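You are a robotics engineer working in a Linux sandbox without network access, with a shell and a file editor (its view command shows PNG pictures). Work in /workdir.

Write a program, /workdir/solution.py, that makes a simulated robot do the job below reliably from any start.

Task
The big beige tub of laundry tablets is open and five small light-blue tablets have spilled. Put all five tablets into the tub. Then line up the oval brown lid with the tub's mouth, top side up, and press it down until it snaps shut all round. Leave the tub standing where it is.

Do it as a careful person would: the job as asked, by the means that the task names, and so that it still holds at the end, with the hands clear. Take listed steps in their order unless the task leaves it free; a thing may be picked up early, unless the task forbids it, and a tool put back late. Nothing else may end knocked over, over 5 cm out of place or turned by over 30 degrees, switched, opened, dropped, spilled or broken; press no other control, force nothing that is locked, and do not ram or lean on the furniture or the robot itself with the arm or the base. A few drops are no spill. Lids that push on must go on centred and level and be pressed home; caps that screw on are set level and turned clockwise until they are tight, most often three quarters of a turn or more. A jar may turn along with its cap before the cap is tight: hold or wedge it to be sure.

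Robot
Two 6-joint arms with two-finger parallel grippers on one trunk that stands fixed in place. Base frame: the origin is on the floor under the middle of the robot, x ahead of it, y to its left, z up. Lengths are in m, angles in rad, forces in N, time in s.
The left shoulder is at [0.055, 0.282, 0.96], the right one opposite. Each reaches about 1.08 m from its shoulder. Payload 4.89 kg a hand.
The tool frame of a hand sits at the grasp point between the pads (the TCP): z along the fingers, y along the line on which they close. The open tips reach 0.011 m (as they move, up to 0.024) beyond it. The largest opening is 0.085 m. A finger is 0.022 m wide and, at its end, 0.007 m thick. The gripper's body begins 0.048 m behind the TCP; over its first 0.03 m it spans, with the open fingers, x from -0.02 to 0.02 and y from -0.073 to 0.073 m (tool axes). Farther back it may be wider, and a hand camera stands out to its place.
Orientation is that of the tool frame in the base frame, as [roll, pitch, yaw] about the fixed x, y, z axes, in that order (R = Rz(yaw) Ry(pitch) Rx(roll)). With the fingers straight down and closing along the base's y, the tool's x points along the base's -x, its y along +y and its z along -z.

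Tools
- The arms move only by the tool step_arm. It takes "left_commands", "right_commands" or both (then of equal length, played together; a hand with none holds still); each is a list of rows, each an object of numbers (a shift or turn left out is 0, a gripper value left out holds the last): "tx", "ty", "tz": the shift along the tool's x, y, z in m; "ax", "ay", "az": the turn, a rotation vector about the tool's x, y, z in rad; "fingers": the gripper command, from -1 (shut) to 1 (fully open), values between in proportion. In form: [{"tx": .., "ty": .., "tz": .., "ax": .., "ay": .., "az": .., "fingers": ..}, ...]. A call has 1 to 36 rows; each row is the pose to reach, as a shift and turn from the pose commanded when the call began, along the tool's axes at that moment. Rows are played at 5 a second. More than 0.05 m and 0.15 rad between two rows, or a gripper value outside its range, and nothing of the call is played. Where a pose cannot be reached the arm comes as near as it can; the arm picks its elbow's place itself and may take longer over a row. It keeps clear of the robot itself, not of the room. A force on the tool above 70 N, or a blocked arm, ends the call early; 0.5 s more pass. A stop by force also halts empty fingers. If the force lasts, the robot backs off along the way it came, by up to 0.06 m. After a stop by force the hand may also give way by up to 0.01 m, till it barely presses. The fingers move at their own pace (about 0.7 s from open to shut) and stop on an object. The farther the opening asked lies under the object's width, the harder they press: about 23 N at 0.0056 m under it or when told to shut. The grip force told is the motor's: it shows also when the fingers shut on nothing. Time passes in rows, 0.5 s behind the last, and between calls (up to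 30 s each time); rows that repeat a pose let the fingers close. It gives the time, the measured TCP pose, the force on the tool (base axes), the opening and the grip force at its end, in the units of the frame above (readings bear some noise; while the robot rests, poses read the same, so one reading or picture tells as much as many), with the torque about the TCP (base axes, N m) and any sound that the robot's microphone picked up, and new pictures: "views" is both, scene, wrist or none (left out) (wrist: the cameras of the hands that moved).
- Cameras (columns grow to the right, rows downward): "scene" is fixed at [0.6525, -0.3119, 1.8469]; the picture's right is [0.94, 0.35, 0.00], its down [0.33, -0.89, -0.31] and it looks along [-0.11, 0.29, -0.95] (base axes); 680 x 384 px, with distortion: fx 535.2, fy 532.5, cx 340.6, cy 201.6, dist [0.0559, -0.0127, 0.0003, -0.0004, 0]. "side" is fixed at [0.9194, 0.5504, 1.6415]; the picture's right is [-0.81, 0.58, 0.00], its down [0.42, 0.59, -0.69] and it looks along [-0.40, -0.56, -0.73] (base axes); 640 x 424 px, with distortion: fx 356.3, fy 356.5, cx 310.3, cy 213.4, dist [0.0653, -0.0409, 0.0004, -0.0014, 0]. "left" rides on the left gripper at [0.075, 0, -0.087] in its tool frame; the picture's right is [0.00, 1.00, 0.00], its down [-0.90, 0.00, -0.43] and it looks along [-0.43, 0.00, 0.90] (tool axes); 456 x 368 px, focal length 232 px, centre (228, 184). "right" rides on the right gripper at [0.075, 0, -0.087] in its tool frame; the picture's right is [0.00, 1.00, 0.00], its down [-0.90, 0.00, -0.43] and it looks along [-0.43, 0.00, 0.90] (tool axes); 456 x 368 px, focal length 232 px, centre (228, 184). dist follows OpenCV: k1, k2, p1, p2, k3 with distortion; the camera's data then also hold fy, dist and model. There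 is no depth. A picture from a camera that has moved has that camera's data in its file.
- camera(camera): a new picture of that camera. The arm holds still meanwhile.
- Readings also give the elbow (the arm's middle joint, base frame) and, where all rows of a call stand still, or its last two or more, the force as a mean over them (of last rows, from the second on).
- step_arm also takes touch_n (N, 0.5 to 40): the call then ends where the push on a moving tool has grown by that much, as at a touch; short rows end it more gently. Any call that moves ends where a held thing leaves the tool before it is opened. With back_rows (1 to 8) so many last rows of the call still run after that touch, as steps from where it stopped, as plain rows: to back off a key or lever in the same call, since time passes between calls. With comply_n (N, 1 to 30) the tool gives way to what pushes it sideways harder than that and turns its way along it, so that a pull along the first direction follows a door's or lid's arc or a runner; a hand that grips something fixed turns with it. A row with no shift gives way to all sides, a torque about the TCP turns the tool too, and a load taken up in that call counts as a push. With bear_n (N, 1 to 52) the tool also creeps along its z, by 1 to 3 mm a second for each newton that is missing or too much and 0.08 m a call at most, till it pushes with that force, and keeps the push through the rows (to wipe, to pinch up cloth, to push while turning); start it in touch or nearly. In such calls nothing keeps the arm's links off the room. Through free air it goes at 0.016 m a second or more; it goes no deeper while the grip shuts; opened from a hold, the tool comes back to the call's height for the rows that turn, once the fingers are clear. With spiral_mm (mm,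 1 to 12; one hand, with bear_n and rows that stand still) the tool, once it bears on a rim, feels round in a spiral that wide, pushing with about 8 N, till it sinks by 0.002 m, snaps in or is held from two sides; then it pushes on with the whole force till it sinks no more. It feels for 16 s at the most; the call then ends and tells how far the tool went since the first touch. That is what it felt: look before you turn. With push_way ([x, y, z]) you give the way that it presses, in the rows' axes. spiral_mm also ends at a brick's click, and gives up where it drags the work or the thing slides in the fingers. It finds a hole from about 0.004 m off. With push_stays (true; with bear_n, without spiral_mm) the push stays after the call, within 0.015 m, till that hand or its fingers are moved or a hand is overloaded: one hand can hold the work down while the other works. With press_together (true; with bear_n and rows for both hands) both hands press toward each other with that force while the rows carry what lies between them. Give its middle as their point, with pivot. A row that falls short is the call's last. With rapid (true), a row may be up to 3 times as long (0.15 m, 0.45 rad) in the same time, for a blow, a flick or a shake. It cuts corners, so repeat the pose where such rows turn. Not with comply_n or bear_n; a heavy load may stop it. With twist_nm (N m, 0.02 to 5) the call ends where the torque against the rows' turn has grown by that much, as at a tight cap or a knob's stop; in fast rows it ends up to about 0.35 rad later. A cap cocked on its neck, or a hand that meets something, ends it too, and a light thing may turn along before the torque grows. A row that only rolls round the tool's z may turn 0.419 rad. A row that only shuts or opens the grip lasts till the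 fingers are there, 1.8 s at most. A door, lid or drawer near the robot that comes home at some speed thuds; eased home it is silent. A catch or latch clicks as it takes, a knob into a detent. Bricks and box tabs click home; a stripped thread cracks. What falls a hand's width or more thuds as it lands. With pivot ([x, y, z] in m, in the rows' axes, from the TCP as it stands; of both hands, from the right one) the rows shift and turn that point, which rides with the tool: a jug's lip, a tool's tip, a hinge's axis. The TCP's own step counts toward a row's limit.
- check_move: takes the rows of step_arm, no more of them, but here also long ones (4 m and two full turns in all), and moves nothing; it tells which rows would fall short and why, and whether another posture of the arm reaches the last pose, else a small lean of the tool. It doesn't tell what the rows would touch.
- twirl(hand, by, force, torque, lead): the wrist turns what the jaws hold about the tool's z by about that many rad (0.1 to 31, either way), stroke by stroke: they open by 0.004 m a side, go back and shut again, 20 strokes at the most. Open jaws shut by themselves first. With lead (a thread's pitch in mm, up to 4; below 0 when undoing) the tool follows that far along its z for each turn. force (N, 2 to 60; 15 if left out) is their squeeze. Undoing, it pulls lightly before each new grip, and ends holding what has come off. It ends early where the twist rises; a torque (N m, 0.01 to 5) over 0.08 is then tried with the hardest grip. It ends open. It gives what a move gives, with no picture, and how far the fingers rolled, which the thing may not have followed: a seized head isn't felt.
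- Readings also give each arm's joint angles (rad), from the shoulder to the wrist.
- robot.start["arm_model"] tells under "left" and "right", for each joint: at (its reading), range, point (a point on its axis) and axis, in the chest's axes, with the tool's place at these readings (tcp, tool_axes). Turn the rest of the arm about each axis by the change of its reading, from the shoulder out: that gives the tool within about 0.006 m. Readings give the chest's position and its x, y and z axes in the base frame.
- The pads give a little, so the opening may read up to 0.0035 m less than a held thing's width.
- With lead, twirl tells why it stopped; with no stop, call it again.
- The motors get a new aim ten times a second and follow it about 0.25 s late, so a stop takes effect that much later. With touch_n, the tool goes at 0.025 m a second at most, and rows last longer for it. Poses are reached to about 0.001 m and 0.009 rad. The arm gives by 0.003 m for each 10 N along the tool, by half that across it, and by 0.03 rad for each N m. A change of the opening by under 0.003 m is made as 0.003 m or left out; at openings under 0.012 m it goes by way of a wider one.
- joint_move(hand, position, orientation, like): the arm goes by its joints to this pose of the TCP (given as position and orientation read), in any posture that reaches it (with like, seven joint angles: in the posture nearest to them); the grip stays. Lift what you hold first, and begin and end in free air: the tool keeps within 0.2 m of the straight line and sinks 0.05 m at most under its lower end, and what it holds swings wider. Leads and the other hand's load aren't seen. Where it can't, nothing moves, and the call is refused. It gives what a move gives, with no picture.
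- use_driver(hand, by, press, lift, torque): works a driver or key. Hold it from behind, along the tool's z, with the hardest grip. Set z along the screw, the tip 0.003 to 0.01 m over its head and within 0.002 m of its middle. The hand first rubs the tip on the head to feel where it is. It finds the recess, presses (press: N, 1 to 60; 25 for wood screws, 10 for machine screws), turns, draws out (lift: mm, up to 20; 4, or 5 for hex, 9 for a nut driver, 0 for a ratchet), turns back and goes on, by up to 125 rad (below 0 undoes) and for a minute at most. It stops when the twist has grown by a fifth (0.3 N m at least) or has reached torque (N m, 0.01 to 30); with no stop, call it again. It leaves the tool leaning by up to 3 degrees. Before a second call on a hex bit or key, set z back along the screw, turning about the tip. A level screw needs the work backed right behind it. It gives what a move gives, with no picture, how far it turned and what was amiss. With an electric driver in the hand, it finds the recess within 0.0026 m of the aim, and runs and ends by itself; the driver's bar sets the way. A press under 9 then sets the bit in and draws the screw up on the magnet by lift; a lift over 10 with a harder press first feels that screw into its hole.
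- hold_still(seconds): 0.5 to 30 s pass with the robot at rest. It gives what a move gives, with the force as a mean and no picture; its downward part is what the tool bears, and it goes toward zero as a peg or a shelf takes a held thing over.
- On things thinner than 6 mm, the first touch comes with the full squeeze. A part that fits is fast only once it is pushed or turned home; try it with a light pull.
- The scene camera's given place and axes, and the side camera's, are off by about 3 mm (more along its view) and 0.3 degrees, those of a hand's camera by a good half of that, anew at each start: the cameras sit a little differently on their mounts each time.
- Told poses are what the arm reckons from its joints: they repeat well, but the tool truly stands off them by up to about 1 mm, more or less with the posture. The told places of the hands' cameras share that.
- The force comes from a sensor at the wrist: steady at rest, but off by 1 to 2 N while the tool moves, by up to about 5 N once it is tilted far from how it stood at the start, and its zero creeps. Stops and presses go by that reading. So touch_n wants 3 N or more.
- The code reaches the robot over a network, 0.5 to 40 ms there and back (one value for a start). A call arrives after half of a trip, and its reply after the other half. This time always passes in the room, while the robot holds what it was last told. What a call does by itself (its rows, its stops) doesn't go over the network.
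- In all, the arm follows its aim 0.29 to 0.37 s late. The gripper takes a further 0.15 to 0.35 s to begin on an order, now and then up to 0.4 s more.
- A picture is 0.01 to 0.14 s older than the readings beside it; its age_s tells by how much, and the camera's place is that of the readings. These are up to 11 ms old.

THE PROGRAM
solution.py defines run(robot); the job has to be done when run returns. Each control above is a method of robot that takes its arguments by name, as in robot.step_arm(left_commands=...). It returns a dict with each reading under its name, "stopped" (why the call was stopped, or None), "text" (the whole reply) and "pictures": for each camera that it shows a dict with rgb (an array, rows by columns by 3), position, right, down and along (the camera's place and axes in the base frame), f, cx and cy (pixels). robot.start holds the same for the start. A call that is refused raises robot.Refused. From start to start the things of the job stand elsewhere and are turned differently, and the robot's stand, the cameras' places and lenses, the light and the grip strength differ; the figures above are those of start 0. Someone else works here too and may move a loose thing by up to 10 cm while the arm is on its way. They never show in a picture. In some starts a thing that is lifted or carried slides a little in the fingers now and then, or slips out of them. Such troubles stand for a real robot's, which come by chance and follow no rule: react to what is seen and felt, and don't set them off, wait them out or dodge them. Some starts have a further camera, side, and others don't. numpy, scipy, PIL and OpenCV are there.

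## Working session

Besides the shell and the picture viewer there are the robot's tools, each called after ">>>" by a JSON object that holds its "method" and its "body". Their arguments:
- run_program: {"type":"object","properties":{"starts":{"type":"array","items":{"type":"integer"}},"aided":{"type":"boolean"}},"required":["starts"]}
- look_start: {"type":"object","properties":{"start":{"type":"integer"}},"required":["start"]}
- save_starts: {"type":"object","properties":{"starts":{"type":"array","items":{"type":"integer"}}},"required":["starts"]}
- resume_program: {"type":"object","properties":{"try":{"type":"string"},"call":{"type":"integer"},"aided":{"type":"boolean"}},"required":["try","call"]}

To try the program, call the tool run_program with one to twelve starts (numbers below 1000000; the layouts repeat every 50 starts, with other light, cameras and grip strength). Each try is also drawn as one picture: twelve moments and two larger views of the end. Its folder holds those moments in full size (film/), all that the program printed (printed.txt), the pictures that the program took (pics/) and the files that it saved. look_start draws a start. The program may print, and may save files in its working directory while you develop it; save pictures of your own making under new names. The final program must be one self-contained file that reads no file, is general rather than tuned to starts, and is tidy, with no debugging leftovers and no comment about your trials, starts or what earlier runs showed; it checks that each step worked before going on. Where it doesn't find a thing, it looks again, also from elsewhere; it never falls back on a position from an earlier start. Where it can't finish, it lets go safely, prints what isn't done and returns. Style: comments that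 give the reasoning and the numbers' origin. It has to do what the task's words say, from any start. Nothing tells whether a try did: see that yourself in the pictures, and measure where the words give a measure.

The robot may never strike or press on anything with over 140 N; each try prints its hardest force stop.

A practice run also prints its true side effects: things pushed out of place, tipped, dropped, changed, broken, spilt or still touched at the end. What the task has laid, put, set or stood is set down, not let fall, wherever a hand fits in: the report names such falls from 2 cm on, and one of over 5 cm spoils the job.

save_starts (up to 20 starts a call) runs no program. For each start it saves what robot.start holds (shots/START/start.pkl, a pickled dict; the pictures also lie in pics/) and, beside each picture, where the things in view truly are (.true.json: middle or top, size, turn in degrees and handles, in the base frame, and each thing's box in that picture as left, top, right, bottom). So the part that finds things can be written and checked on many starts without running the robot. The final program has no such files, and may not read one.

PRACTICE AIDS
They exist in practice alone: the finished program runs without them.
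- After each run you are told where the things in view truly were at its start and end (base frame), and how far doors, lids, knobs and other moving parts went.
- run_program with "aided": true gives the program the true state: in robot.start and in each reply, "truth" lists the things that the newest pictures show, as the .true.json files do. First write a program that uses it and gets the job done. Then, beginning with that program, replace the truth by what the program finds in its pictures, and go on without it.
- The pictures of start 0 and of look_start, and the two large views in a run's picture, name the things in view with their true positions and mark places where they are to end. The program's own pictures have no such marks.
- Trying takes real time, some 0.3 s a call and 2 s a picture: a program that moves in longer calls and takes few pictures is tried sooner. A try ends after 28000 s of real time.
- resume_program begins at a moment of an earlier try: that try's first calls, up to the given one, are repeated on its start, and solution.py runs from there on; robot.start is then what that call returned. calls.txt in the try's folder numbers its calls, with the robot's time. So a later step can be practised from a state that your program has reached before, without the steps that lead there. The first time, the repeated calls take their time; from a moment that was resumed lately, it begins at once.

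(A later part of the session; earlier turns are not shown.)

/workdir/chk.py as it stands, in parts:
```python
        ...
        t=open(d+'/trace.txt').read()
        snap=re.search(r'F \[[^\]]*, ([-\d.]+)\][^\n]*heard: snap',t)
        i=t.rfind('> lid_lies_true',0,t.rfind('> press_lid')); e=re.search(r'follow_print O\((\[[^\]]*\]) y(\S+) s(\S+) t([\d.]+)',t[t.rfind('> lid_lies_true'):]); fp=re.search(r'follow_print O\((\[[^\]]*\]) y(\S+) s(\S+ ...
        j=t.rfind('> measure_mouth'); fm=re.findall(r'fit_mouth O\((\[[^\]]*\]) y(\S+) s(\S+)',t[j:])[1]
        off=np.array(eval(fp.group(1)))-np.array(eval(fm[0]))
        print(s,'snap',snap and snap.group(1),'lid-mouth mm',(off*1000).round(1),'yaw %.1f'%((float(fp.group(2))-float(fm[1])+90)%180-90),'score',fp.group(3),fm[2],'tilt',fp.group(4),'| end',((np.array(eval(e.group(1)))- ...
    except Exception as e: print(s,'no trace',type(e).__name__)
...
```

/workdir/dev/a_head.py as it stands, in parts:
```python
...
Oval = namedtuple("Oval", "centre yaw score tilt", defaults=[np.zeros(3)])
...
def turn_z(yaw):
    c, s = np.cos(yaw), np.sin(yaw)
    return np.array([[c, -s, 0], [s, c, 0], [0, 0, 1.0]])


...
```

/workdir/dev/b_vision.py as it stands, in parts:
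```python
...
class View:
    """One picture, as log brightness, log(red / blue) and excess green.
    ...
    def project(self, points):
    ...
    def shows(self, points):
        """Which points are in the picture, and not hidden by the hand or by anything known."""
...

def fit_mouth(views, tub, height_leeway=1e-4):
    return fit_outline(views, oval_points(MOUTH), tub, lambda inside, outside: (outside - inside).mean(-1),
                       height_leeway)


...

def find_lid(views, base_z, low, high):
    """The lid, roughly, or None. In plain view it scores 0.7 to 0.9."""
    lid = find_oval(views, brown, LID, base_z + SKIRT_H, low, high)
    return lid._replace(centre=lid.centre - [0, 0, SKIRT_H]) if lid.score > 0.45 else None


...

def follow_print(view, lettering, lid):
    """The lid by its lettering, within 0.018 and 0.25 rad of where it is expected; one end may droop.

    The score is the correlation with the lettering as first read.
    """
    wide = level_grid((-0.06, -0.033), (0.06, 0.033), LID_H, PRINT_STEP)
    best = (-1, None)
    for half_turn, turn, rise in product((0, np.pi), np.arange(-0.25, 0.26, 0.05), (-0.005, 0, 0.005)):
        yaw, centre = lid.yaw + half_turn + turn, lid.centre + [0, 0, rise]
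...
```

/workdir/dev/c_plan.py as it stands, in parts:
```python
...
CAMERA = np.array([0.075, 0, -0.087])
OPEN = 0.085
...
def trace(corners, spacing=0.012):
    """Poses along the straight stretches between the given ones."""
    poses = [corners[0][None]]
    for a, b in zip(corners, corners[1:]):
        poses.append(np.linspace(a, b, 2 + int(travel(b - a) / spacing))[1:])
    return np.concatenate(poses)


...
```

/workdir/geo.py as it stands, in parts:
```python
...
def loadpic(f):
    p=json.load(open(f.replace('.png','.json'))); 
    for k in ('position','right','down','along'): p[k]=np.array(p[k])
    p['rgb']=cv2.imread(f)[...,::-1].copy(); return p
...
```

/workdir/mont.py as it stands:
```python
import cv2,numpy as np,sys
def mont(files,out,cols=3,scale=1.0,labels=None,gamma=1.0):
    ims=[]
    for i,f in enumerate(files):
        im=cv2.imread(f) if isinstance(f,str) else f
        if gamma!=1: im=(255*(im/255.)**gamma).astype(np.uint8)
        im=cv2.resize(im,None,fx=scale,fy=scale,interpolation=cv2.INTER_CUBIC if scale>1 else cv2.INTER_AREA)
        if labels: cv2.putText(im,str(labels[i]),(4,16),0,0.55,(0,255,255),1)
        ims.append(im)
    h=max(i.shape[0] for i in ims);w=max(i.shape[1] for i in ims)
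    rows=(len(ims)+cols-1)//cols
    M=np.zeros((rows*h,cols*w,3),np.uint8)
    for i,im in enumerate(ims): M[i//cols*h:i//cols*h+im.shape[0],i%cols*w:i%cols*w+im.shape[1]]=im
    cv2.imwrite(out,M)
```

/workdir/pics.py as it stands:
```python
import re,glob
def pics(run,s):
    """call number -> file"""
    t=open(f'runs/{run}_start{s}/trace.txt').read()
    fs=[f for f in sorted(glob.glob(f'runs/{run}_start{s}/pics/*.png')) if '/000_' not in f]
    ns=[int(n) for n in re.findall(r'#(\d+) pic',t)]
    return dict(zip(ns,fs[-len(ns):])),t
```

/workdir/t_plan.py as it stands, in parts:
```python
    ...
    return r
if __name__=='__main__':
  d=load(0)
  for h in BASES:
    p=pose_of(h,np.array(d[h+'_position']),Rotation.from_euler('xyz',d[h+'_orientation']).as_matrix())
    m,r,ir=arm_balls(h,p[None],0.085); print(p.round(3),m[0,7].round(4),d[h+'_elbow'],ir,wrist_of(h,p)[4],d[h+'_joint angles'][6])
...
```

```bash
cd /workdir && cat geo.py | head -40; cat > t_bias.py <<'E'
from t_plan import *
from geo import loadpic
from pics import pics
from mont import mont
import glob,re,os
def hv(f,w):
    p=loadpic(f); x=-0.4298*p['along']-0.9029*p['down']; z=0.9029*p['along']-0.4298*p['down']; R=np.column_stack([x,p['right'],z])
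    return View(p,(p['position']-R@CAMERA,R,w)),p
def O(m): return Oval(np.array(eval(m[0])),np.radians(float(m[1])),float(m[2]))
PAT=r' O\((\[[^\]]*\]) y(\S+) s(\S+)'
def cases():
  for d in sorted(glob.glob('runs/02[015-9]_start*')+glob.glob('runs/03*_start*')):
    run,s=d[5:8],int(d.split('start')[1])
    if not os.path.exists(d+'/trace.txt'): continue
    P,t=pics(run,s)
    corner=np.array(eval(re.search(r'find_board (\[[^\]]*\])',t).group(1)))
    k=t.index('heard: snap'); i=t.rfind('> lid_lies_true',0,k); j=t.rfind('> measure_mouth',0,k)
    if i<0: continue
    n=lambda i:int(re.search(r'#(\d+) pic',t[i:]).group(1))
    l=t.index('fit_lid O'); l0=t.rfind('> measure_lid',0,l)
    e=t.find('> lid_lies_true',k)
    yield NS(run=run,s=s,corner=corner,f_mouth=P[n(j)],f_lid=P[n(l0)],f_on=P[n(i)],f_end=e>0 and P[n(e)],
        mouth=O(re.findall('fit_mouth'+PAT,t[j:])[1]),lid=O(re.findall('fit_lid'+PAT,t[l0:])[0]),rough=O(re.findall('find_lid'+PAT,t[l0:])[0]),on=O(re.findall('follow_print'+PAT,t[i:])[0]),
        end=e>0 and O(re.findall('follow_print'+PAT,t[e:])[0]), width=float(re.findall(r' w (\S+) (?:1\d|2\d|3\d)',t[l0:])[0]),lays=t[:k].count('> lay_lid'),t=t)
def show(p,v,pts,k=2):
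    im=cv2.resize((255*(p['rgb'][...,::-1]/255.)**0.7).astype(np.uint8),None,fx=k,fy=k,interpolation=cv2.INTER_CUBIC)
    for q,s in zip((v.project(pts)+0.5)*k-0.5,v.shows(pts)): cv2.circle(im,tuple(np.round(q*16).astype(int)),10,(0,255,0) if s else (0,0,255),-1,shift=4)
    return im
if __name__=='__main__':
    R=[]
    for c in cases():
        v,_=hv(c.f_on,OPEN); out=-v.hand[1][:,0]; yaw=np.arctan2(out[1],out[0]); v2,_=hv(c.f_lid,OPEN); o2=-v2.hand[1][:,0]; y2=np.arctan2(o2[1],o2[0])
        d=(c.on.centre-c.mouth.centre)*1000; h=d@turn_z(yaw); R.append([*d[:2],*h[:2],c.width*1000,np.sign(y2)])
        print(c.run,c.s,'room',d.round(1),'hand',h[:2].round(1),'yaw',round(np.degrees(yaw)),'pick',round(np.degrees(y2)),'w',c.width,'fit',c.lid.score,c.lid.centre[2],c.mouth.score,c.mouth.centre[2],c.lays)
    R=np.array(R); print(R.mean(0).round(2),R.std(0).round(2)); print(np.corrcoef(R.T).round(2))
E
python t_bias.py
```

```text
import numpy as np,cv2,pickle,json,glob
def load(s): return pickle.load(open(f'shots/{s}/start.pkl','rb'))
def truth(s):
    th={}
    for f in glob.glob(f'shots/{s}/pics/*.true.json'):
        for t in json.load(open(f))['things']: th[(t['name'],tuple(t['centre']))]=t
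    return list(th.values())
def proj(p,P):
    P=np.asarray(P,float); d=P-np.asarray(p['position'])
    z=d@np.asarray(p['along']); x=d@np.asarray(p['right'])/z; y=d@np.asarray(p['down'])/z
    if 'dist' in p:
        k1,k2,p1,p2,k3=p['dist']; r2=x*x+y*y; k=1+k1*r2+k2*r2**2+k3*r2**3
        x,y=x*k+2*p1*x*y+p2*(r2+2*x*x), y*k+p1*(r2+2*y*y)+2*p2*x*y
    return np.stack([p['cx']+p['f']*x,p['cy']+p.get('fy',p['f'])*y],-1)
def ortho(p,z,x0,x1,y0,y1,res):
    xs=np.arange(x1,x0,-res); ys=np.arange(y1,y0,-res)
    X,Y=np.meshgrid(xs,ys,indexing='ij')
    uv=proj(p,np.stack([X,Y,np.full_like(X,z)],-1)).astype(np.float32)
    return cv2.remap(p['rgb'],uv[...,0],uv[...,1],cv2.INTER_CUBIC)
def loadpic(f):
    p=json.load(open(f.replace('.png','.json'))); 
    for k in ('position','right','down','along'): p[k]=np.array(p[k])
    p['rgb']=cv2.imread(f)[...,::-1].copy(); return p
def ray(p,uv):
    uv=np.asarray(uv,float); x=(uv[...,0]-p['cx'])/p['f']; y=(uv[...,1]-p['cy'])/p.get('fy',p['f'])
    if 'dist' in p:
        k1,k2,p1,p2,k3=p['dist']; x0,y0=x,y
        for _ in range(8):
            r2=x*x+y*y; k=1+k1*r2+k2*r2**2+k3*r2**3
            x,y=(x0-2*p1*x*y-p2*(r2+2*x*x))/k,(y0-p1*(r2+2*y*y)-2*p2*x*y)/k
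    d=x[...,None]*p['right']+y[...,None]*p['down']+p['along']
    return d/np.linalg.norm(d,axis=-1,keepdims=True)
def onz(p,uv,z):
    d=ray(p,uv); return p['position']+d*((z-p['position'][2])/d[...,2])[...,None]
def tri(obs):
    A=np.zeros((3,3));b=np.zeros(3)
    for p,uv in obs:
        d=ray(p,uv);M=np.eye(3)-np.outer(d,d);A+=M;b+=M@p['position']
    return np.linalg.solve(A,b)
020 0 room [0.1 1.3 1.5] hand [-1.3  0.1] yaw -89 pick -90 w 0.0828 fit 0.78 0.7651 0.99 0.9773 1
020 11 room [-0.3  0.4  0.7] hand [ 0.2 -0.5] yaw -163 pick -90 w 0.0853 fit 0.86 0.7673 0.88 0.9791 2
020 12 room [0.1 0.4 0.6] hand [0.3 0.3] yaw 25 pick -90 w 0.0833 fit 0.82 0.7663 0.92 0.977 2
020 23 room [0.5 0.8 0.6] hand [ 0.5 -0.8] yaw 117 pick 90 w 0.0836 fit 0.84 0.7672 0.86 0.9804 1
020 3 room [0.9 0.8 1.2] hand [-0.8  0.9] yaw -91 pick -90 w 0.0826 fit 0.86 0.7663 0.99 0.9785 1
020 31 room [0.6 1.  1.1] hand [-1.   0.6] yaw -88 pick -90 w 0.0832 fit 0.81 0.7667 1.0 0.9791 1
020 37 room [0.  0.4 0.3] hand [-0.3  0.2] yaw -58 pick -90 w 0.082 fit 0.82 0.7622 0.9 0.9752 2
020 43 room [-0.2  0.   1. ] hand [0.1 0.1] yaw 132 pick 90 w 0.0837 fit 0.83 0.7675 0.81 0.9807 1
021 10 room [-0.2  0.1  0.2] hand [-0.2  0.1] yaw -5 pick -90 w 0.0849 fit 0.84 0.7653 0.83 0.9778 1
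021 13 room [ 0.   0.5 -0.1] hand [-0.5  0.1] yaw -76 pick -90 w 0.0828 fit 0.78 0.7647 1.0 0.9778 2
021 14 room [0.5 0.5 1.4] hand [-0.5  0.5] yaw -90 pick -90 w 0.0833 fit 0.78 0.7633 0.97 0.9755 1
021 15 room [0.3 0.2 0.1] hand [0.3 0.2] yaw 6 pick -90 w 0.0828 fit 0.81 0.7656 0.86 0.979 1
021 16 room [-0.3  0.5  1. ] hand [-0.6 -0. ] yaw -64 pick -90 w 0.084 fit 0.82 0.7662 0.96 0.9788 1
021 32 room [0.3 0.4 0.9] hand [-0.3 -0.4] yaw -179 pick -96 w 0.0839 fit 0.72 0.7655 0.79 0.9779 1
021 34 room [-0.7  0.4  0.5] hand [-0.7  0.4] yaw 0 pick -90 w 0.084 fit 0.81 0.7688 0.82 0.9821 1
021 35 room [0.3 0.6 0.5] hand [-0.6  0.3] yaw -90 pick -90 w 0.0837 fit 0.8 0.7657 0.99 0.9788 3
021 4 room [ 0.8 -0.6  0.9] hand [-1.   0.2] yaw 157 pick -90 w 0.0847 fit 0.85 0.7655 0.81 0.9796 2
021 5 room [0.3 0.7 0.5] hand [-0.4 -0.7] yaw -176 pick -90 w 0.0835 fit 0.82 0.7664 0.8 0.9793 1
021 6 room [0.3 0.3 0.5] hand [-0.2 -0.4] yaw 157 pick -90 w 0.0836 fit 0.79 0.7652 0.75 0.9786 1
021 7 room [0.4 0.7 0.7] hand [-0.8  0.2] yaw -105 pick -90 w 0.0836 fit 0.78 0.767 0.98 0.9799 1
025 52 room [0.7 0.6 1.2] hand [ 0.6 -0.7] yaw 91 pick 90 w 0.0812 fit 0.83 0.7639 0.97 0.9764 1
025 55 room [0.6 0.8 0.9] hand [-0.7 -0.7] yaw -175 pick 90 w 0.0819 fit 0.88 0.7658 0.82 0.9781 1
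025 56 room [0.5 0.1 0.3] hand [-0.4 -0.3] yaw 158 pick 84 w 0.0848 fit 0.83 0.7649 0.8 0.9781 1
025 58 room [-0.1  0.2  0.3] hand [ 0.1 -0.2] yaw -168 pick 90 w 0.082 fit 0.84 0.7681 0.84 0.9804 2
025 59 room [0.1 1.  0.3] hand [ 1.  -0.1] yaw 90 pick 90 w 0.0828 fit 0.86 0.7659 0.97 0.9787 1
025 67 room [0.3 0.7 0.6] hand [-0.2 -0.7] yaw 170 pick 90 w 0.0845 fit 0.86 0.7651 0.74 0.9784 1
025 68 room [1.  0.5 1.5] hand [-1.  -0.6] yaw 177 pick 90 w 0.0821 fit 0.83 0.767 0.85 0.9794 1
025 69 room [-0.4  0.2  0.3] hand [-0.3  0.3] yaw 13 pick -90 w 0.0844 fit 0.83 0.7666 0.88 0.9791 1
025 70 room [0.  0.1 0.7] hand [-0.1  0. ] yaw -88 pick -84 w 0.0819 fit 0.83 0.7654 0.98 0.9782 1
025 71 room [0.5 0.3 0.9] hand [-0.5 -0.3] yaw 177 pick 90 w 0.0821 fit 0.84 0.7656 0.89 0.9782 1
026 74 room [0.5 0.7 1.2] hand [-0.7  0.5] yaw -90 pick -90 w 0.0849 fit 0.82 0.7647 0.99 0.9774 1
026 75 room [-0.5  0.1  0.5] hand [0.3 0.4] yaw 115 pick 90 w 0.0828 fit 0.83 0.7655 0.88 0.9789 1
026 76 room [ 0.4 -0.3  0.5] hand [-0.2 -0.5] yaw 75 pick 90 w 0.0842 fit 0.87 0.7634 0.95 0.9765 1
026 77 room [ 0.   0.4 -0.1] hand [-0.2  0.4] yaw -28 pick -90 w 0.0828 fit 0.85 0.7688 0.78 0.9822 1
026 78 room [0.1 1.2 1.3] hand [-1.2 -0. ] yaw -96 pick -90 w 0.0824 fit 0.85 0.7692 0.98 0.9821 1
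026 79 room [0.  0.6 0.6] hand [-0.   0.6] yaw -2 pick -90 w 0.0832 fit 0.78 0.7673 0.82 0.9798 1
026 80 room [0.2 0.4 1.1] hand [-0.2 -0.4] yaw 175 pick 90 w 0.084 fit 0.84 0.7662 0.81 0.9789 1
026 83 room [0.1 0.6 0.5] hand [-0.4  0.5] yaw -45 pick -90 w 0.0802 fit 0.82 0.7657 0.87 0.978 1
026 86 room [-0.3  0.   0.5] hand [-0.2 -0.2] yaw -52 pick -90 w 0.0832 fit 0.84 0.7656 0.89 0.9787 1
026 88 room [0.2 0.6 0.4] hand [-0.6  0.2] yaw -90 pick -96 w 0.0848 fit 0.8 0.7652 1.0 0.9782 1
026 89 room [0.8 0.6 0.5] hand [-0.7 -0.7] yaw 170 pick 84 w 0.0851 fit 0.84 0.7686 0.81 0.9819 1
026 90 room [-0.2  0.3  0.5] hand [0.3 0.1] yaw 106 pick 90 w 0.0848 fit 0.86 0.7663 0.91 0.9793 1
027 51 room [0.3 0.1 1.2] hand [-0.3  0.2] yaw -124 pick -90 w 0.0832 fit 0.82 0.7657 0.98 0.9781 1
027 62 room [0.4 0.4 1.1] hand [-0.5 -0.2] yaw -154 pick 90 w 0.0829 fit 0.88 0.7668 0.84 0.9745 2
027 72 room [0.4 1.  0. ] hand [1.1 0. ] yaw 66 pick 90 w 0.082 fit 0.86 0.7637 0.94 0.9769 1
027 81 room [0.3 0.7 1. ] hand [-0.7  0.3] yaw -87 pick -90 w 0.0843 fit 0.8 0.7684 0.99 0.9811 1
027 91 room [0.3 0.4 1.3] hand [ 0.5 -0.2] yaw 78 pick 90 w 0.0853 fit 0.91 0.7666 0.95 0.9796 1
027 92 room [0.8 0.3 0.8] hand [ 0.5 -0.7] yaw 75 pick 90 w 0.0845 fit 0.81 0.7684 0.96 0.9811 1
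027 94 room [ 1.1 -0.9  0.5] hand [ 0.  -1.4] yaw 49 pick 90 w 0.0836 fit 0.83 0.7666 0.96 0.9793 1
027 95 room [-0.2  1.   1.1] hand [-1. -0.] yaw -79 pick -90 w 0.0832 fit 0.82 0.7621 1.0 0.9749 1
027 96 room [-1.1  0.1  0.4] hand [-1.1  0.1] yaw 2 pick -90 w 0.084 fit 0.8 0.7673 0.86 0.9804 1
027 97 room [0.5 0.3 0. ] hand [0.6 0.2] yaw 14 pick 90 w 0.0819 fit 0.85 0.7662 0.85 0.9794 1
027 98 room [-0.2  0.2  0.3] hand [-0.3  0.1] yaw -17 pick -90 w 0.0821 fit 0.82 0.7659 0.75 0.9789 1
027 99 room [0.5 0.3 0.1] hand [-0.3 -0.5] yaw 155 pick 90 w 0.0828 fit 0.84 0.7636 0.81 0.977 1
028 100 room [0.1 1.5 0.2] hand [ 1.5 -0.1] yaw 91 pick 90 w 0.08 fit 0.86 0.7649 0.96 0.9778 3
028 103 room [-0.1  0.5  0.2] hand [-0.5 -0.1] yaw -91 pick -90 w 0.0844 fit 0.85 0.7667 0.97 0.9797 1
028 109 room [-0.4 -0.3  0.7] hand [-0.3  0.4] yaw 90 pick 90 w 0.0848 fit 0.83 0.7666 0.97 0.9793 1
028 111 room [0.3 0.1 1.2] hand [-0.3 -0. ] yaw -163 pick 90 w 0.0828 fit 0.85 0.763 0.86 0.9836 2
028 131 room [0.6 0.8 1.2] hand [-0.8  0.6] yaw -88 pick -90 w 0.0819 fit 0.82 0.764 0.99 0.9766 1
028 137 room [-0.1  0.9  0.2] hand [ 0.8 -0.4] yaw 123 pick 90 w 0.0824 fit 0.84 0.7656 0.88 0.9788 1
028 208 room [0.6 0.8 2.2] hand [-0.7 -0.7] yaw -169 pick 90 w 0.0836 fit 0.84 0.7691 0.78 0.9786 2
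028 212 room [-0.4 -0.3  1.1] hand [0.5 0.1] yaw -154 pick 90 w 0.0833 fit 0.88 0.7678 0.91 0.9797 3
028 235 room [-0.2  0.6  0.6] hand [0.6 0.2] yaw 90 pick 90 w 0.0848 fit 0.82 0.7717 0.97 0.9849 1
028 314 room [0.5 0.7 1.1] hand [ 0.7 -0.5] yaw 90 pick 90 w 0.0821 fit 0.84 0.7662 0.96 0.9787 1
028 421 room [0.5 0.2 0.4] hand [-0.5 -0.2] yaw 178 pick 90 w 0.0831 fit 0.88 0.764 0.8 0.9772 1
028 529 room [ 0.2  0.6 -0.2] hand [0.2 0.6] yaw -2 pick -90 w 0.0815 fit 0.86 0.7665 0.75 0.98 1
[ 2.000e-01  4.400e-01 -2.000e-01 -5.000e-02  8.327e+01 -6.000e-02] [0.41 0.41 0.58 0.44 1.17 1.  ]
[[ 1.    0.08 -0.07 -0.35 -0.13  0.25]
 [ 0.08  1.    0.    0.12 -0.33 -0.11]
 [-0.07  0.    1.   -0.2  -0.21  0.49]
 [-0.35  0.12 -0.2   1.   -0.09 -0.55]
 [-0.13 -0.33 -0.21 -0.09  1.   -0.05]
 [ 0.25 -0.11  0.49 -0.55 -0.05  1.  ]]
```

```bash
cd /workdir && cat build.sh && wc -l dev/*.py && cat dev/e_job.py
```

```text
#!/bin/bash
cd /workdir; cat dev/a_head.py dev/b_vision.py dev/c_plan.py dev/d_arm.py dev/e_job.py > solution.py
[ "$1" = final ] || cat dev/z_trace.py >> solution.py
python -m py_compile solution.py && wc -l solution.py
   94 dev/a_head.py
  388 dev/b_vision.py
  399 dev/c_plan.py
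   95 dev/d_arm.py
   21 dev/e1.py
   20 dev/e2.py
   42 dev/e3.py
   34 dev/e4.py
   12 dev/e5.py
   17 dev/e6.py
  459 dev/e_job.py
   44 dev/lib0.py
   16 dev/x1.py
   28 dev/x2.py
    9 dev/x3.py
   14 dev/x4.py
   45 dev/z_trace.py
 1737 total


# ------------------------------------------------------------------------------------------------
# The job
# ------------------------------------------------------------------------------------------------
LOOK = 0.17             # from this far the lid or the mouth just fills a hand camera's free part
SURE = 0.6              # the blue print on the iron's carton scores up to 0.45 as a tablet
PROUD = 0.002           # a centred lid rides this much above the rim until it is pressed home
CENTRED = 0.002         # a lid nearer than this to the mouth's middle settles there by itself
ALIGNED = 0.05          # a turn that puts its ends about as far off the rim
TOUCH = 5               # well over the 2 N by which the force is off while the tool moves
HARDEST_PRESS = 55      # a push fit takes up to 45; the robot stops at 70


class Unfinished(Exception):
    """The job cannot be brought to its end."""


class Job:
    def __init__(self, robot):
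        self.robot = robot
        self.arms = {side: Arm(robot, side) for side in BASES}
        self.room = None
        self.in_tub = 0
        self.failed_grasps = []
        self.empty_places = []      # where a near look found no tablet after all
        self.taken_at = None        # the pose at which the present load was taken
        self.lettering = None
        self.height_error = 0.0     # how much too high the camera that read the lettering saw the lid
        self.carry = None           # how the lid was last carried
        self.lid_home = None        # and from where
        self.snap_force = HARDEST_PRESS
        self.lid_shut = False

    # ---- looking ---------------------------------------------------------------------------------
    def view(self, camera):
        arm = self.arms.get(camera)
        view = View(self.robot.camera(camera=camera)["pictures"][camera], arm and (arm.pose[:3], arm.axes, arm.opening))
        return view.place(self.room.corner, self.room.tub) if self.room else view

    def all_views(self):
        return [self.view(camera) for camera in self.robot.start["pictures"]]

    def rest(self, arm):
        if travel(arm.pose - REST[arm.side]) > 0.02:
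            arm.go(self.room, REST[arm.side])
        arm.grip(OPEN)

    def rest_both(self):
        for arm in self.arms.values():
            self.rest(arm)

    def use(self, side):
        """The arm on that side, once the other one is out of its way."""
        self.rest(self.arms[OTHER[side]])
        return self.arms[side]

    def look_at(self, side, target, distance, yaws=np.arange(12) * np.pi / 6):
        """A picture of the target from that hand, or None where it cannot get a view."""
        arm = self.use(side)
        pose = viewpoint(self.room, side, target, distance, yaws)
        if pose is None:
            return None
        arm.grip(OPEN)
        arm.go(self.room, pose)
        return self.view(side)

    def find_room(self):
        """Board and tub. Until they are known, the hands stay at their resting height."""
        for ahead, inward in ((0, 0), (0.2, 0.12), (0.3, 0), (-0.08, 0.15)):
            for side, arm in self.arms.items():
                arm.slide(REST[side] + [ahead, -np.sign(BASES[side][1]) * inward, 0, 0, 0, 0], stride=0.04)
            views = self.all_views()
            corner = find_board(views)
            tub = corner is not None and find_tub([view.place(corner) for view in views], corner)
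            if tub:
                self.room = Room(self.arms, corner, tub)
                self.note_things(views)
                self.rest_both()
                return
        raise Unfinished("the open tub is nowhere to be seen")

    def note_things(self, views):
        """Lid and loose tablets, roughly, from wide views."""
        room = self.room
        views = [view.place(room.corner, room.tub) for view in views]
        sightings = [tablet for view in views for tablet in find_tablets(view)
                     if tablet.score > SURE or all(apart(tablet.centre, place) > 0.02 for place in self.empty_places)]
        room.tablets = distinct(sorted(sightings, key=lambda tablet: -tablet.score))
        lids = [find_lid(views, BOARD_Z, room.corner + [0.0, -0.9], room.corner + [0.34, 0.0])]
        if self.carry:
            lids.append(find_lid(views, RIM_Z, room.tub.centre[:2] - 0.05, room.tub.centre[:2] + 0.05))
        room.lid = max(filter(None, lids), key=lambda lid: lid.score, default=None)

    def survey(self):
        """Look over everything afresh, with the hands out of the way."""
        room = self.room
        self.rest_both()
        views = self.all_views()
        self.note_things(views)
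        if room.lid is None or not on_tub(room.lid):
            # Wide views are off by up to 0.012, so they overrule a near look only if the tub has moved.
            tub = find_tub([view.place(room.corner) for view in views], room.corner)
            if tub and (apart(tub.centre, room.tub.centre) > 0.015 or abs(wrap(tub.yaw - room.tub.yaw, np.pi)) > 0.15):
                room.tub = tub
                self.note_things(views)

    def note_tablets(self, view):
        """A near view replaces what was known of the tablets in it, and adds those farther off."""
        def plain_to_see(tablet):
            return (np.linalg.norm(tablet.centre - view.position) < 0.3
                    and view.shows(tablet.centre + oval_points((0.015, 0.015), count=6)).all())

        seen = find_tablets(view)
        self.room.tablets = distinct([tablet for tablet in seen if plain_to_see(tablet)]
                                     + [tablet for tablet in self.room.tablets if not plain_to_see(tablet)] + seen)

    # ---- tablets ---------------------------------------------------------------------------------
    def gather_tablets(self):
        """One tablet after the other, with up to four tries for each; then see that none is left outside."""
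        for _ in range(4 * TABLET_COUNT):
            try:
                choice = self.in_tub < TABLET_COUNT and (self.next_tablet() or self.search_tablets())
                if not choice:
                    self.survey()
                    break
                self.put_in_tub(self.take_tablet(*choice))
            except Hitch as hitch:
                self.recover(hitch)
        if any(tablet.score > SURE for tablet in self.room.tablets):
            raise Unfinished("a tablet is still outside, so the tub stays open")

    def next_tablet(self):
        """A tablet and its grasp, or None. Of the surest sightings, the one farthest from the tub
        comes first: that frees the way to the others."""
        room = self.room
        surest = sorted(room.tablets, key=lambda tablet: -tablet.score)[:TABLET_COUNT - self.in_tub]
        others = [tablet for tablet in room.tablets if all(tablet is not sure for sure in surest)]
        for tablet in sorted(surest, key=lambda tablet: -apart(tablet.centre, room.tub.centre)) + others:
            grasp = tablet_grasp(room, tablet, self.failed_grasps)
            if grasp:
                return tablet, grasp
        return None

    def search_tablets(self):
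        """Look over everything, then round the tub and along the board's edges from close by."""
        room = self.room
        self.survey()
        places = [room.tub.centre[:2] + offset for offset in ((0, 0.2), (0.14, 0), (-0.14, 0), (0, -0.17))]
        places += [room.corner + offset for offset in ((0.05, 0), (0.33, 0), (0.36, -0.2), (0.1, -0.65))]
        for place in places:
            choice = self.next_tablet()
            if choice:
                return choice
            for side in sorted(BASES, key=lambda side: apart(place, BASES[side])):
                view = self.look_at(side, np.r_[place, BOARD_Z], 0.33)
                if view:
                    self.note_tablets(view)
                    break
        return self.next_tablet()

    def stand_off(self, grasp):
        arm = self.use(grasp.side)
        arm.grip(grasp.opening)
        if travel(shifted(grasp.pose, STAND_OFF) - arm.pose) > 0.03:
            arm.go(self.room, shifted(grasp.pose, STAND_OFF))
        return arm

    def take_tablet(self, tablet, grasp):
        """Close in on a tablet till a near look finds it where expected; gives the arm that holds it."""
        room = self.room
        for _ in range(3):
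            expected = tablet.centre
            self.note_tablets(self.view(self.stand_off(grasp).side))
            tablet = min(room.tablets, key=lambda seen: apart(seen.centre, expected), default=None)
            if tablet is None or apart(tablet.centre, expected) > 0.13:     # someone may move it by 0.1
                self.empty_places.append(expected)
                raise Hitch("a tablet is not where it was seen")
            grasp = tablet_grasp(room, tablet, self.failed_grasps)
            if grasp is None:
                raise Hitch("no hand can get at a tablet")
            if apart(tablet.centre, expected) < 0.012:
                break
        else:
            raise Hitch("a tablet does not keep its place")

        arm = self.stand_off(grasp)
        self.failed_grasps.append(grasp.pose)       # until it has proved good
        arm.slide(shifted(grasp.pose, 0.8 * STAND_OFF), grasp.pose, touch_n=TOUCH)
        arm.grip(0)
        if not arm.holds(grasp.width):
            arm.grip(grasp.opening)
            raise Hitch("the fingers missed a tablet")
        self.failed_grasps.pop()
        room.tablets = [other for other in room.tablets if other is not tablet]
        arm.load, self.taken_at = "tablet", grasp.pose
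        arm.slide(grasp.pose + 0.006 * UP, shifted(grasp.pose, STAND_OFF) + 0.006 * UP)
        return arm

    def put_in_tub(self, arm):
        """Check the mouth from just above it, then let the tablet go as deep down as the hand fits."""
        room, width = self.room, arm.opening
        release = width + 0.012
        for _ in range(3):
            poses = release_poses(room, arm.side, release)
            if poses is None:
                raise Hitch(f"the {arm.side} hand cannot get into the tub")
            arm.go(room, poses[0])
            view = self.view(arm.side)
            tub = fit_mouth([view], room.tub)
            if tub.score < 0.5:
                views = [view, self.view("scene"), self.view(OTHER[arm.side])]
                tub = find_tub([view.place(room.corner) for view in views], room.corner)
            if tub is None:
                raise Hitch("the tub's mouth does not show")
            room.tub, before = tub, room.tub
            if tub.score >= 0.5 and apart(tub.centre, before.centre) < 0.012:
                break
        else:
            raise Hitch("the tub does not keep its place")

        poses = release_poses(room, arm.side, release)
        if poses is None:
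            raise Hitch(f"the {arm.side} hand cannot get into the tub")
        arm.slide(*poses, touch_n=TOUCH)
        if not arm.holds(width):
            arm.lose_load()
        arm.load = None
        arm.grip(release)
        self.in_tub += 1
        arm.slide(poses[0], stride=0.02)

    # ---- lid -------------------------------------------------------------------------------------
    def close_tub(self):
        """Each round does the step that the lid's present state calls for."""
        for _ in range(16):
            try:
                if self.has_snapped():
                    for end in (1, -1):     # as far out as the tips stay on the flat top: shut all round
                        self.press_lid(end * (LID_TOP - 0.014))
                    self.lid_shut = self.lid_lies_true(self.room.tub)
                    return
                if self.room.lid is None:
                    raise Hitch("the lid is not to be seen")
                if not on_tub(self.room.lid):
                    self.carry_lid()
                elif not self.lid_lies_true(self.room.lid):
                    self.lift_and_lay(self.room.tub)
                else:
                    self.press_lid(0)
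                    if not self.has_snapped():
                        self.lift_and_lay(self.lid_home)        # so that the mouth can be measured anew
            except Hitch as hitch:
                self.recover(hitch)

    def has_snapped(self):
        return any("snap" in sound for arm in self.arms.values() for sound in arm.heard)

    def carry_lid(self):
        """Bring the lid from the board to the tub, or to where the other hand can take it on."""
        room = self.room
        self.rest_both()
        carry = lid_carry(room)
        if carry is None:
            raise Hitch("no hand can bring the lid to the tub")
        if on_tub(carry.place):
            self.measure_mouth(carry.side, pinch_pose(carry.side, carry.place, carry.place_end)[3])
            carry = carry._replace(place=room.tub)
        if self.measure_lid(carry.side, pinch_pose(carry.side, room.lid, carry.end)[3]):
            self.carry = carry
            self.lid_home = room.lid._replace(yaw=room.lid.yaw + (carry.end - carry.place_end) * np.pi)
            self.pinch_lid(self.arms[carry.side], carry.end)
            self.lay_lid(self.arms[carry.side], carry.place, carry.place_end)

    def measure_mouth(self, side, yaw):
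        """The hand that is to place the lid looks at the mouth turned as it will be then, so
        that its camera's error is the same in both measurements and drops out."""
        room = self.room
        view = self.look_at(side, room.tub.centre, LOOK, [yaw])
        tub = view and fit_mouth([view], fit_mouth([view], room.tub), 0.002)
        if not tub or tub.score < 0.6:
            raise Hitch("the tub's mouth does not show")
        room.tub = tub

    def measure_lid(self, side, yaw):
        """The lid where it lies; tells whether that is top side up and about where it was expected."""
        room, expected = self.room, self.room.lid
        view = self.look_at(side, expected.centre + [0, 0, SKIRT_H], LOOK, [yaw])
        rough = view and find_lid([view], BOARD_Z, expected.centre[:2] - 0.11, expected.centre[:2] + 0.11)
        if not rough:
            raise Hitch("the lid is not where it was seen")
        room.lid = rough = rough._replace(yaw=expected.yaw + wrap(rough.yaw - expected.yaw, np.pi))
        if apart(rough.centre, expected.centre) > 0.015 or abs(rough.yaw - expected.yaw) > 0.25:
            return False

        lid = self.lettering is not None and follow_print(view, self.lettering, rough)
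        known = lid and lid.score > 0.7
        if not known:
            lid = fit_lid(view, rough)
        if lid.score < 0.5:
            raise Hitch("the lid does not lie flat")
        room.lid = Oval(np.r_[lid.centre[:2], BOARD_Z], lid.yaw, lid.score)
        if read_print(view, lid).std() < 0.1:       # the lettering gives 0.24, the plain underside 0.015
            self.turn_lid_over()
            return False
        self.lettering = self.lettering if known else read_print(view, lid)
        self.height_error = lid.centre[2] - BOARD_Z
        return True

    def turn_lid_over(self):
        """Set right a lid that has landed upside down."""
        turn = lid_turn(self.room)
        if turn is None:
            raise Hitch("the lid lies upside down, and no hand can turn it")
        side, end, lean, goal = turn
        arm = self.use(side)
        self.pinch_lid(arm, end, lean)
        arm.go(self.room, goal + 0.025 * UP)
        with suppress(Hitch):       # it is down at a touch too
            arm.slide(goal, touch_n=3)
        arm.load = None
        arm.grip(OPEN)
        arm.slide(shifted(arm.pose, 0.4 * STAND_OFF))
        self.survey()

    def see_lid(self, view, expected):
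        """The lid by its lettering, which scores over 0.9 where it is and under 0.3 elsewhere."""
        lid = view and follow_print(view, self.lettering, expected)
        if not lid or lid.score < 0.7:
            raise Hitch("the lid is not level where it should be")
        return lid._replace(centre=lid.centre - [0, 0, self.height_error])

    def pinch_lid(self, arm, end, lean=0.0):
        """Come down where the lid is narrower, slide in, pinch and lift. The width tells the depth."""
        room = self.room
        pinch = pinch_pose(arm.side, room.lid, end, lean)
        outside = pinch + CLEAR_OF_LID * outward(pinch)
        arm.grip(OPEN)
        arm.go(room, outside + 0.028 * UP)
        arm.slide(outside, touch_n=TOUCH)
        for _ in range(3):
            arm.slide(pinch, stride=0.003)
            arm.settle(pinch)
            arm.grip(0.078)                 # no farther, or a shallow pinch would squirt the lid out
            if arm.squeeze > 5 and arm.opening > PINCH_WIDTH - 0.0018:
                lift = 0.012 if on_tub(room.lid) else 0.025
                arm.load, self.taken_at, room.lid = "slanting lid" if lean else "lid", pinch, None
                arm.grip(0)
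                arm.slide(pinch + lift * UP, stride=0.006)
                return
            pinch = pinch - (PINCH_WIDTH - arm.opening) * outward(pinch)
            arm.grip(OPEN)
        raise Hitch("the fingers get no hold of the lid")

    def lay_lid(self, arm, place, end):
        """Line the lid up and level it by the picture, lower it to just over its rest, and let go.

        The pinch holds no push from below, so the lid is not pressed on while it is held. Where
        it slides in the fingers, the opening shrinks and its far end droops by up to 0.01.
        """
        rest = np.r_[place.centre[:2], RIM_Z + PROUD if on_tub(place) else place.centre[2]]
        over = pinch_pose(arm.side, place._replace(centre=rest), end) + 0.022 * UP
        if travel(arm.pose - over) > 0.06:
            arm.go(self.room, over)
        for above in (0.006, 0.0006, 0.0006):
            width, in_hand = arm.opening, shifted(arm.pose, [PINCH_FROM_MIDDLE, 0, PINCH_HEIGHT])[:3]
            held = self.see_lid(self.view(arm.side), Oval(in_hand, arm.pose[3], 1))
            turn = turn_z(wrap(place.yaw - held.yaw, np.pi)) @ Rotation.from_rotvec(-held.tilt).as_matrix()
            goal = pose_of(arm.side, rest + turn @ (arm.pose[:3] - held.centre), turn @ arm.axes) + above * UP
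            arm.slide(goal, stride=0.004)
            if above < 0.001:
                arm.settle(goal)
                if arm.opening > width - 0.0007:
                    break
        if not arm.holds(PINCH_WIDTH):
            arm.lose_load()
        arm.load, self.room.lid = None, place
        arm.grip(OPEN)
        arm.slide(*goal + CLEAR_OF_LID * outward(goal) + np.outer([0.003, 0.025], UP), stride=0.006)

    def lid_lies_true(self, expected):
        """Whether the lid lies on the rim centred, in line and level, seen from where the mouth was measured."""
        room, (side, _, _, end) = self.room, self.carry
        view = self.look_at(side, room.tub.centre, LOOK, [pinch_pose(side, room.tub, end)[3]])
        lid = self.see_lid(view, expected)
        askew = wrap(lid.yaw - room.tub.yaw, np.pi)
        room.lid = Oval(np.r_[lid.centre[:2], np.clip(lid.centre[2], RIM_Z, RIM_Z + 0.004)], room.tub.yaw + askew, 1)
        return apart(lid.centre, room.tub.centre) < CENTRED and max(abs(askew), np.linalg.norm(lid.tilt)) < ALIGNED

    def lift_and_lay(self, place):
        """Take the loose lid off the rim by the end that was held before, and lay it down again."""
        arm = self.arms[self.carry.side]
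        self.pinch_lid(arm, self.carry.place_end)
        self.lay_lid(arm, place, self.carry.place_end)

    def press_lid(self, along):
        """Press with shut fingers, that far from the middle, till the lid snaps; from then on as hard as that took."""
        room, arm = self.room, self.arms[self.carry.side]
        top = np.r_[room.tub.centre[:2], RIM_Z + LID_H] + turn_z(room.tub.yaw) @ [along, 0, 0]
        over = press_pose(room, arm.side, top)
        arm.grip(0)
        arm.go(room, over)
        idle, depth, loose = arm.force[2], 0, not self.has_snapped()
        # Arm and fingers give by 0.001 for each 1.8 N, so a step of 0.004 adds 7 N.
        while arm.force[2] - idle < self.snap_force and arm.pose[2] > over[2] - 0.02 and depth < 0.06:
            step = 0.004 if depth else 0.014
            arm.sink(step)
            depth += step
            if loose and self.has_snapped():
                self.snap_force = arm.force[2] - idle
        arm.sink(-depth - 0.015)

    # ---- trouble and end -------------------------------------------------------------------------
    def let_go(self):
        """Put a load back where it came from, and back each low hand off along its fingers."""
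        for arm in self.arms.values():
            if arm.load:
                load = arm.load
                with suppress(Hitch):       # a touch or a slip ends the way down early
                    arm.go(self.room, shifted(self.taken_at, 0.4 * STAND_OFF))
                    arm.slide(self.taken_at + 0.001 * UP, touch_n=TOUCH)
                arm.load = None
                arm.grip(arm.opening + 0.012 if load == "tablet" else OPEN)
            if arm.pose[2] < RIM_Z + 0.045 and self.room.margins(arm.side, arm.pose[None], arm.opening)[0] < 0.02:
                arm.slide(shifted(arm.pose, 0.8 * STAND_OFF))

    def recover(self, hitch):
        """Empty the hands, draw them back and see how things stand now."""
        for _ in range(3):
            print(f"Trying again: {hitch}.")
            try:
                self.let_go()
                self.survey()
                return
            except Hitch as another:
                hitch = another
        raise Unfinished(hitch)

    def report(self):
        if self.in_tub < TABLET_COUNT:
            print(f"Not done for certain: only {self.in_tub} of {TABLET_COUNT} tablets are known to be in the tub.")
        if not self.lid_shut:
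            print("Not done: the lid is not shut.")


def run(robot):
    job = Job(robot)
    try:
        job.find_room()
        job.gather_tablets()
        job.close_tub()
        job.rest_both()
    except (Unfinished, Hitch, robot.Refused) as trouble:
        print(f"Stopped: {trouble}.")
        if job.room:
            with suppress(Hitch, robot.Refused):
                job.let_go()
                job.rest_both()
    job.report()
```

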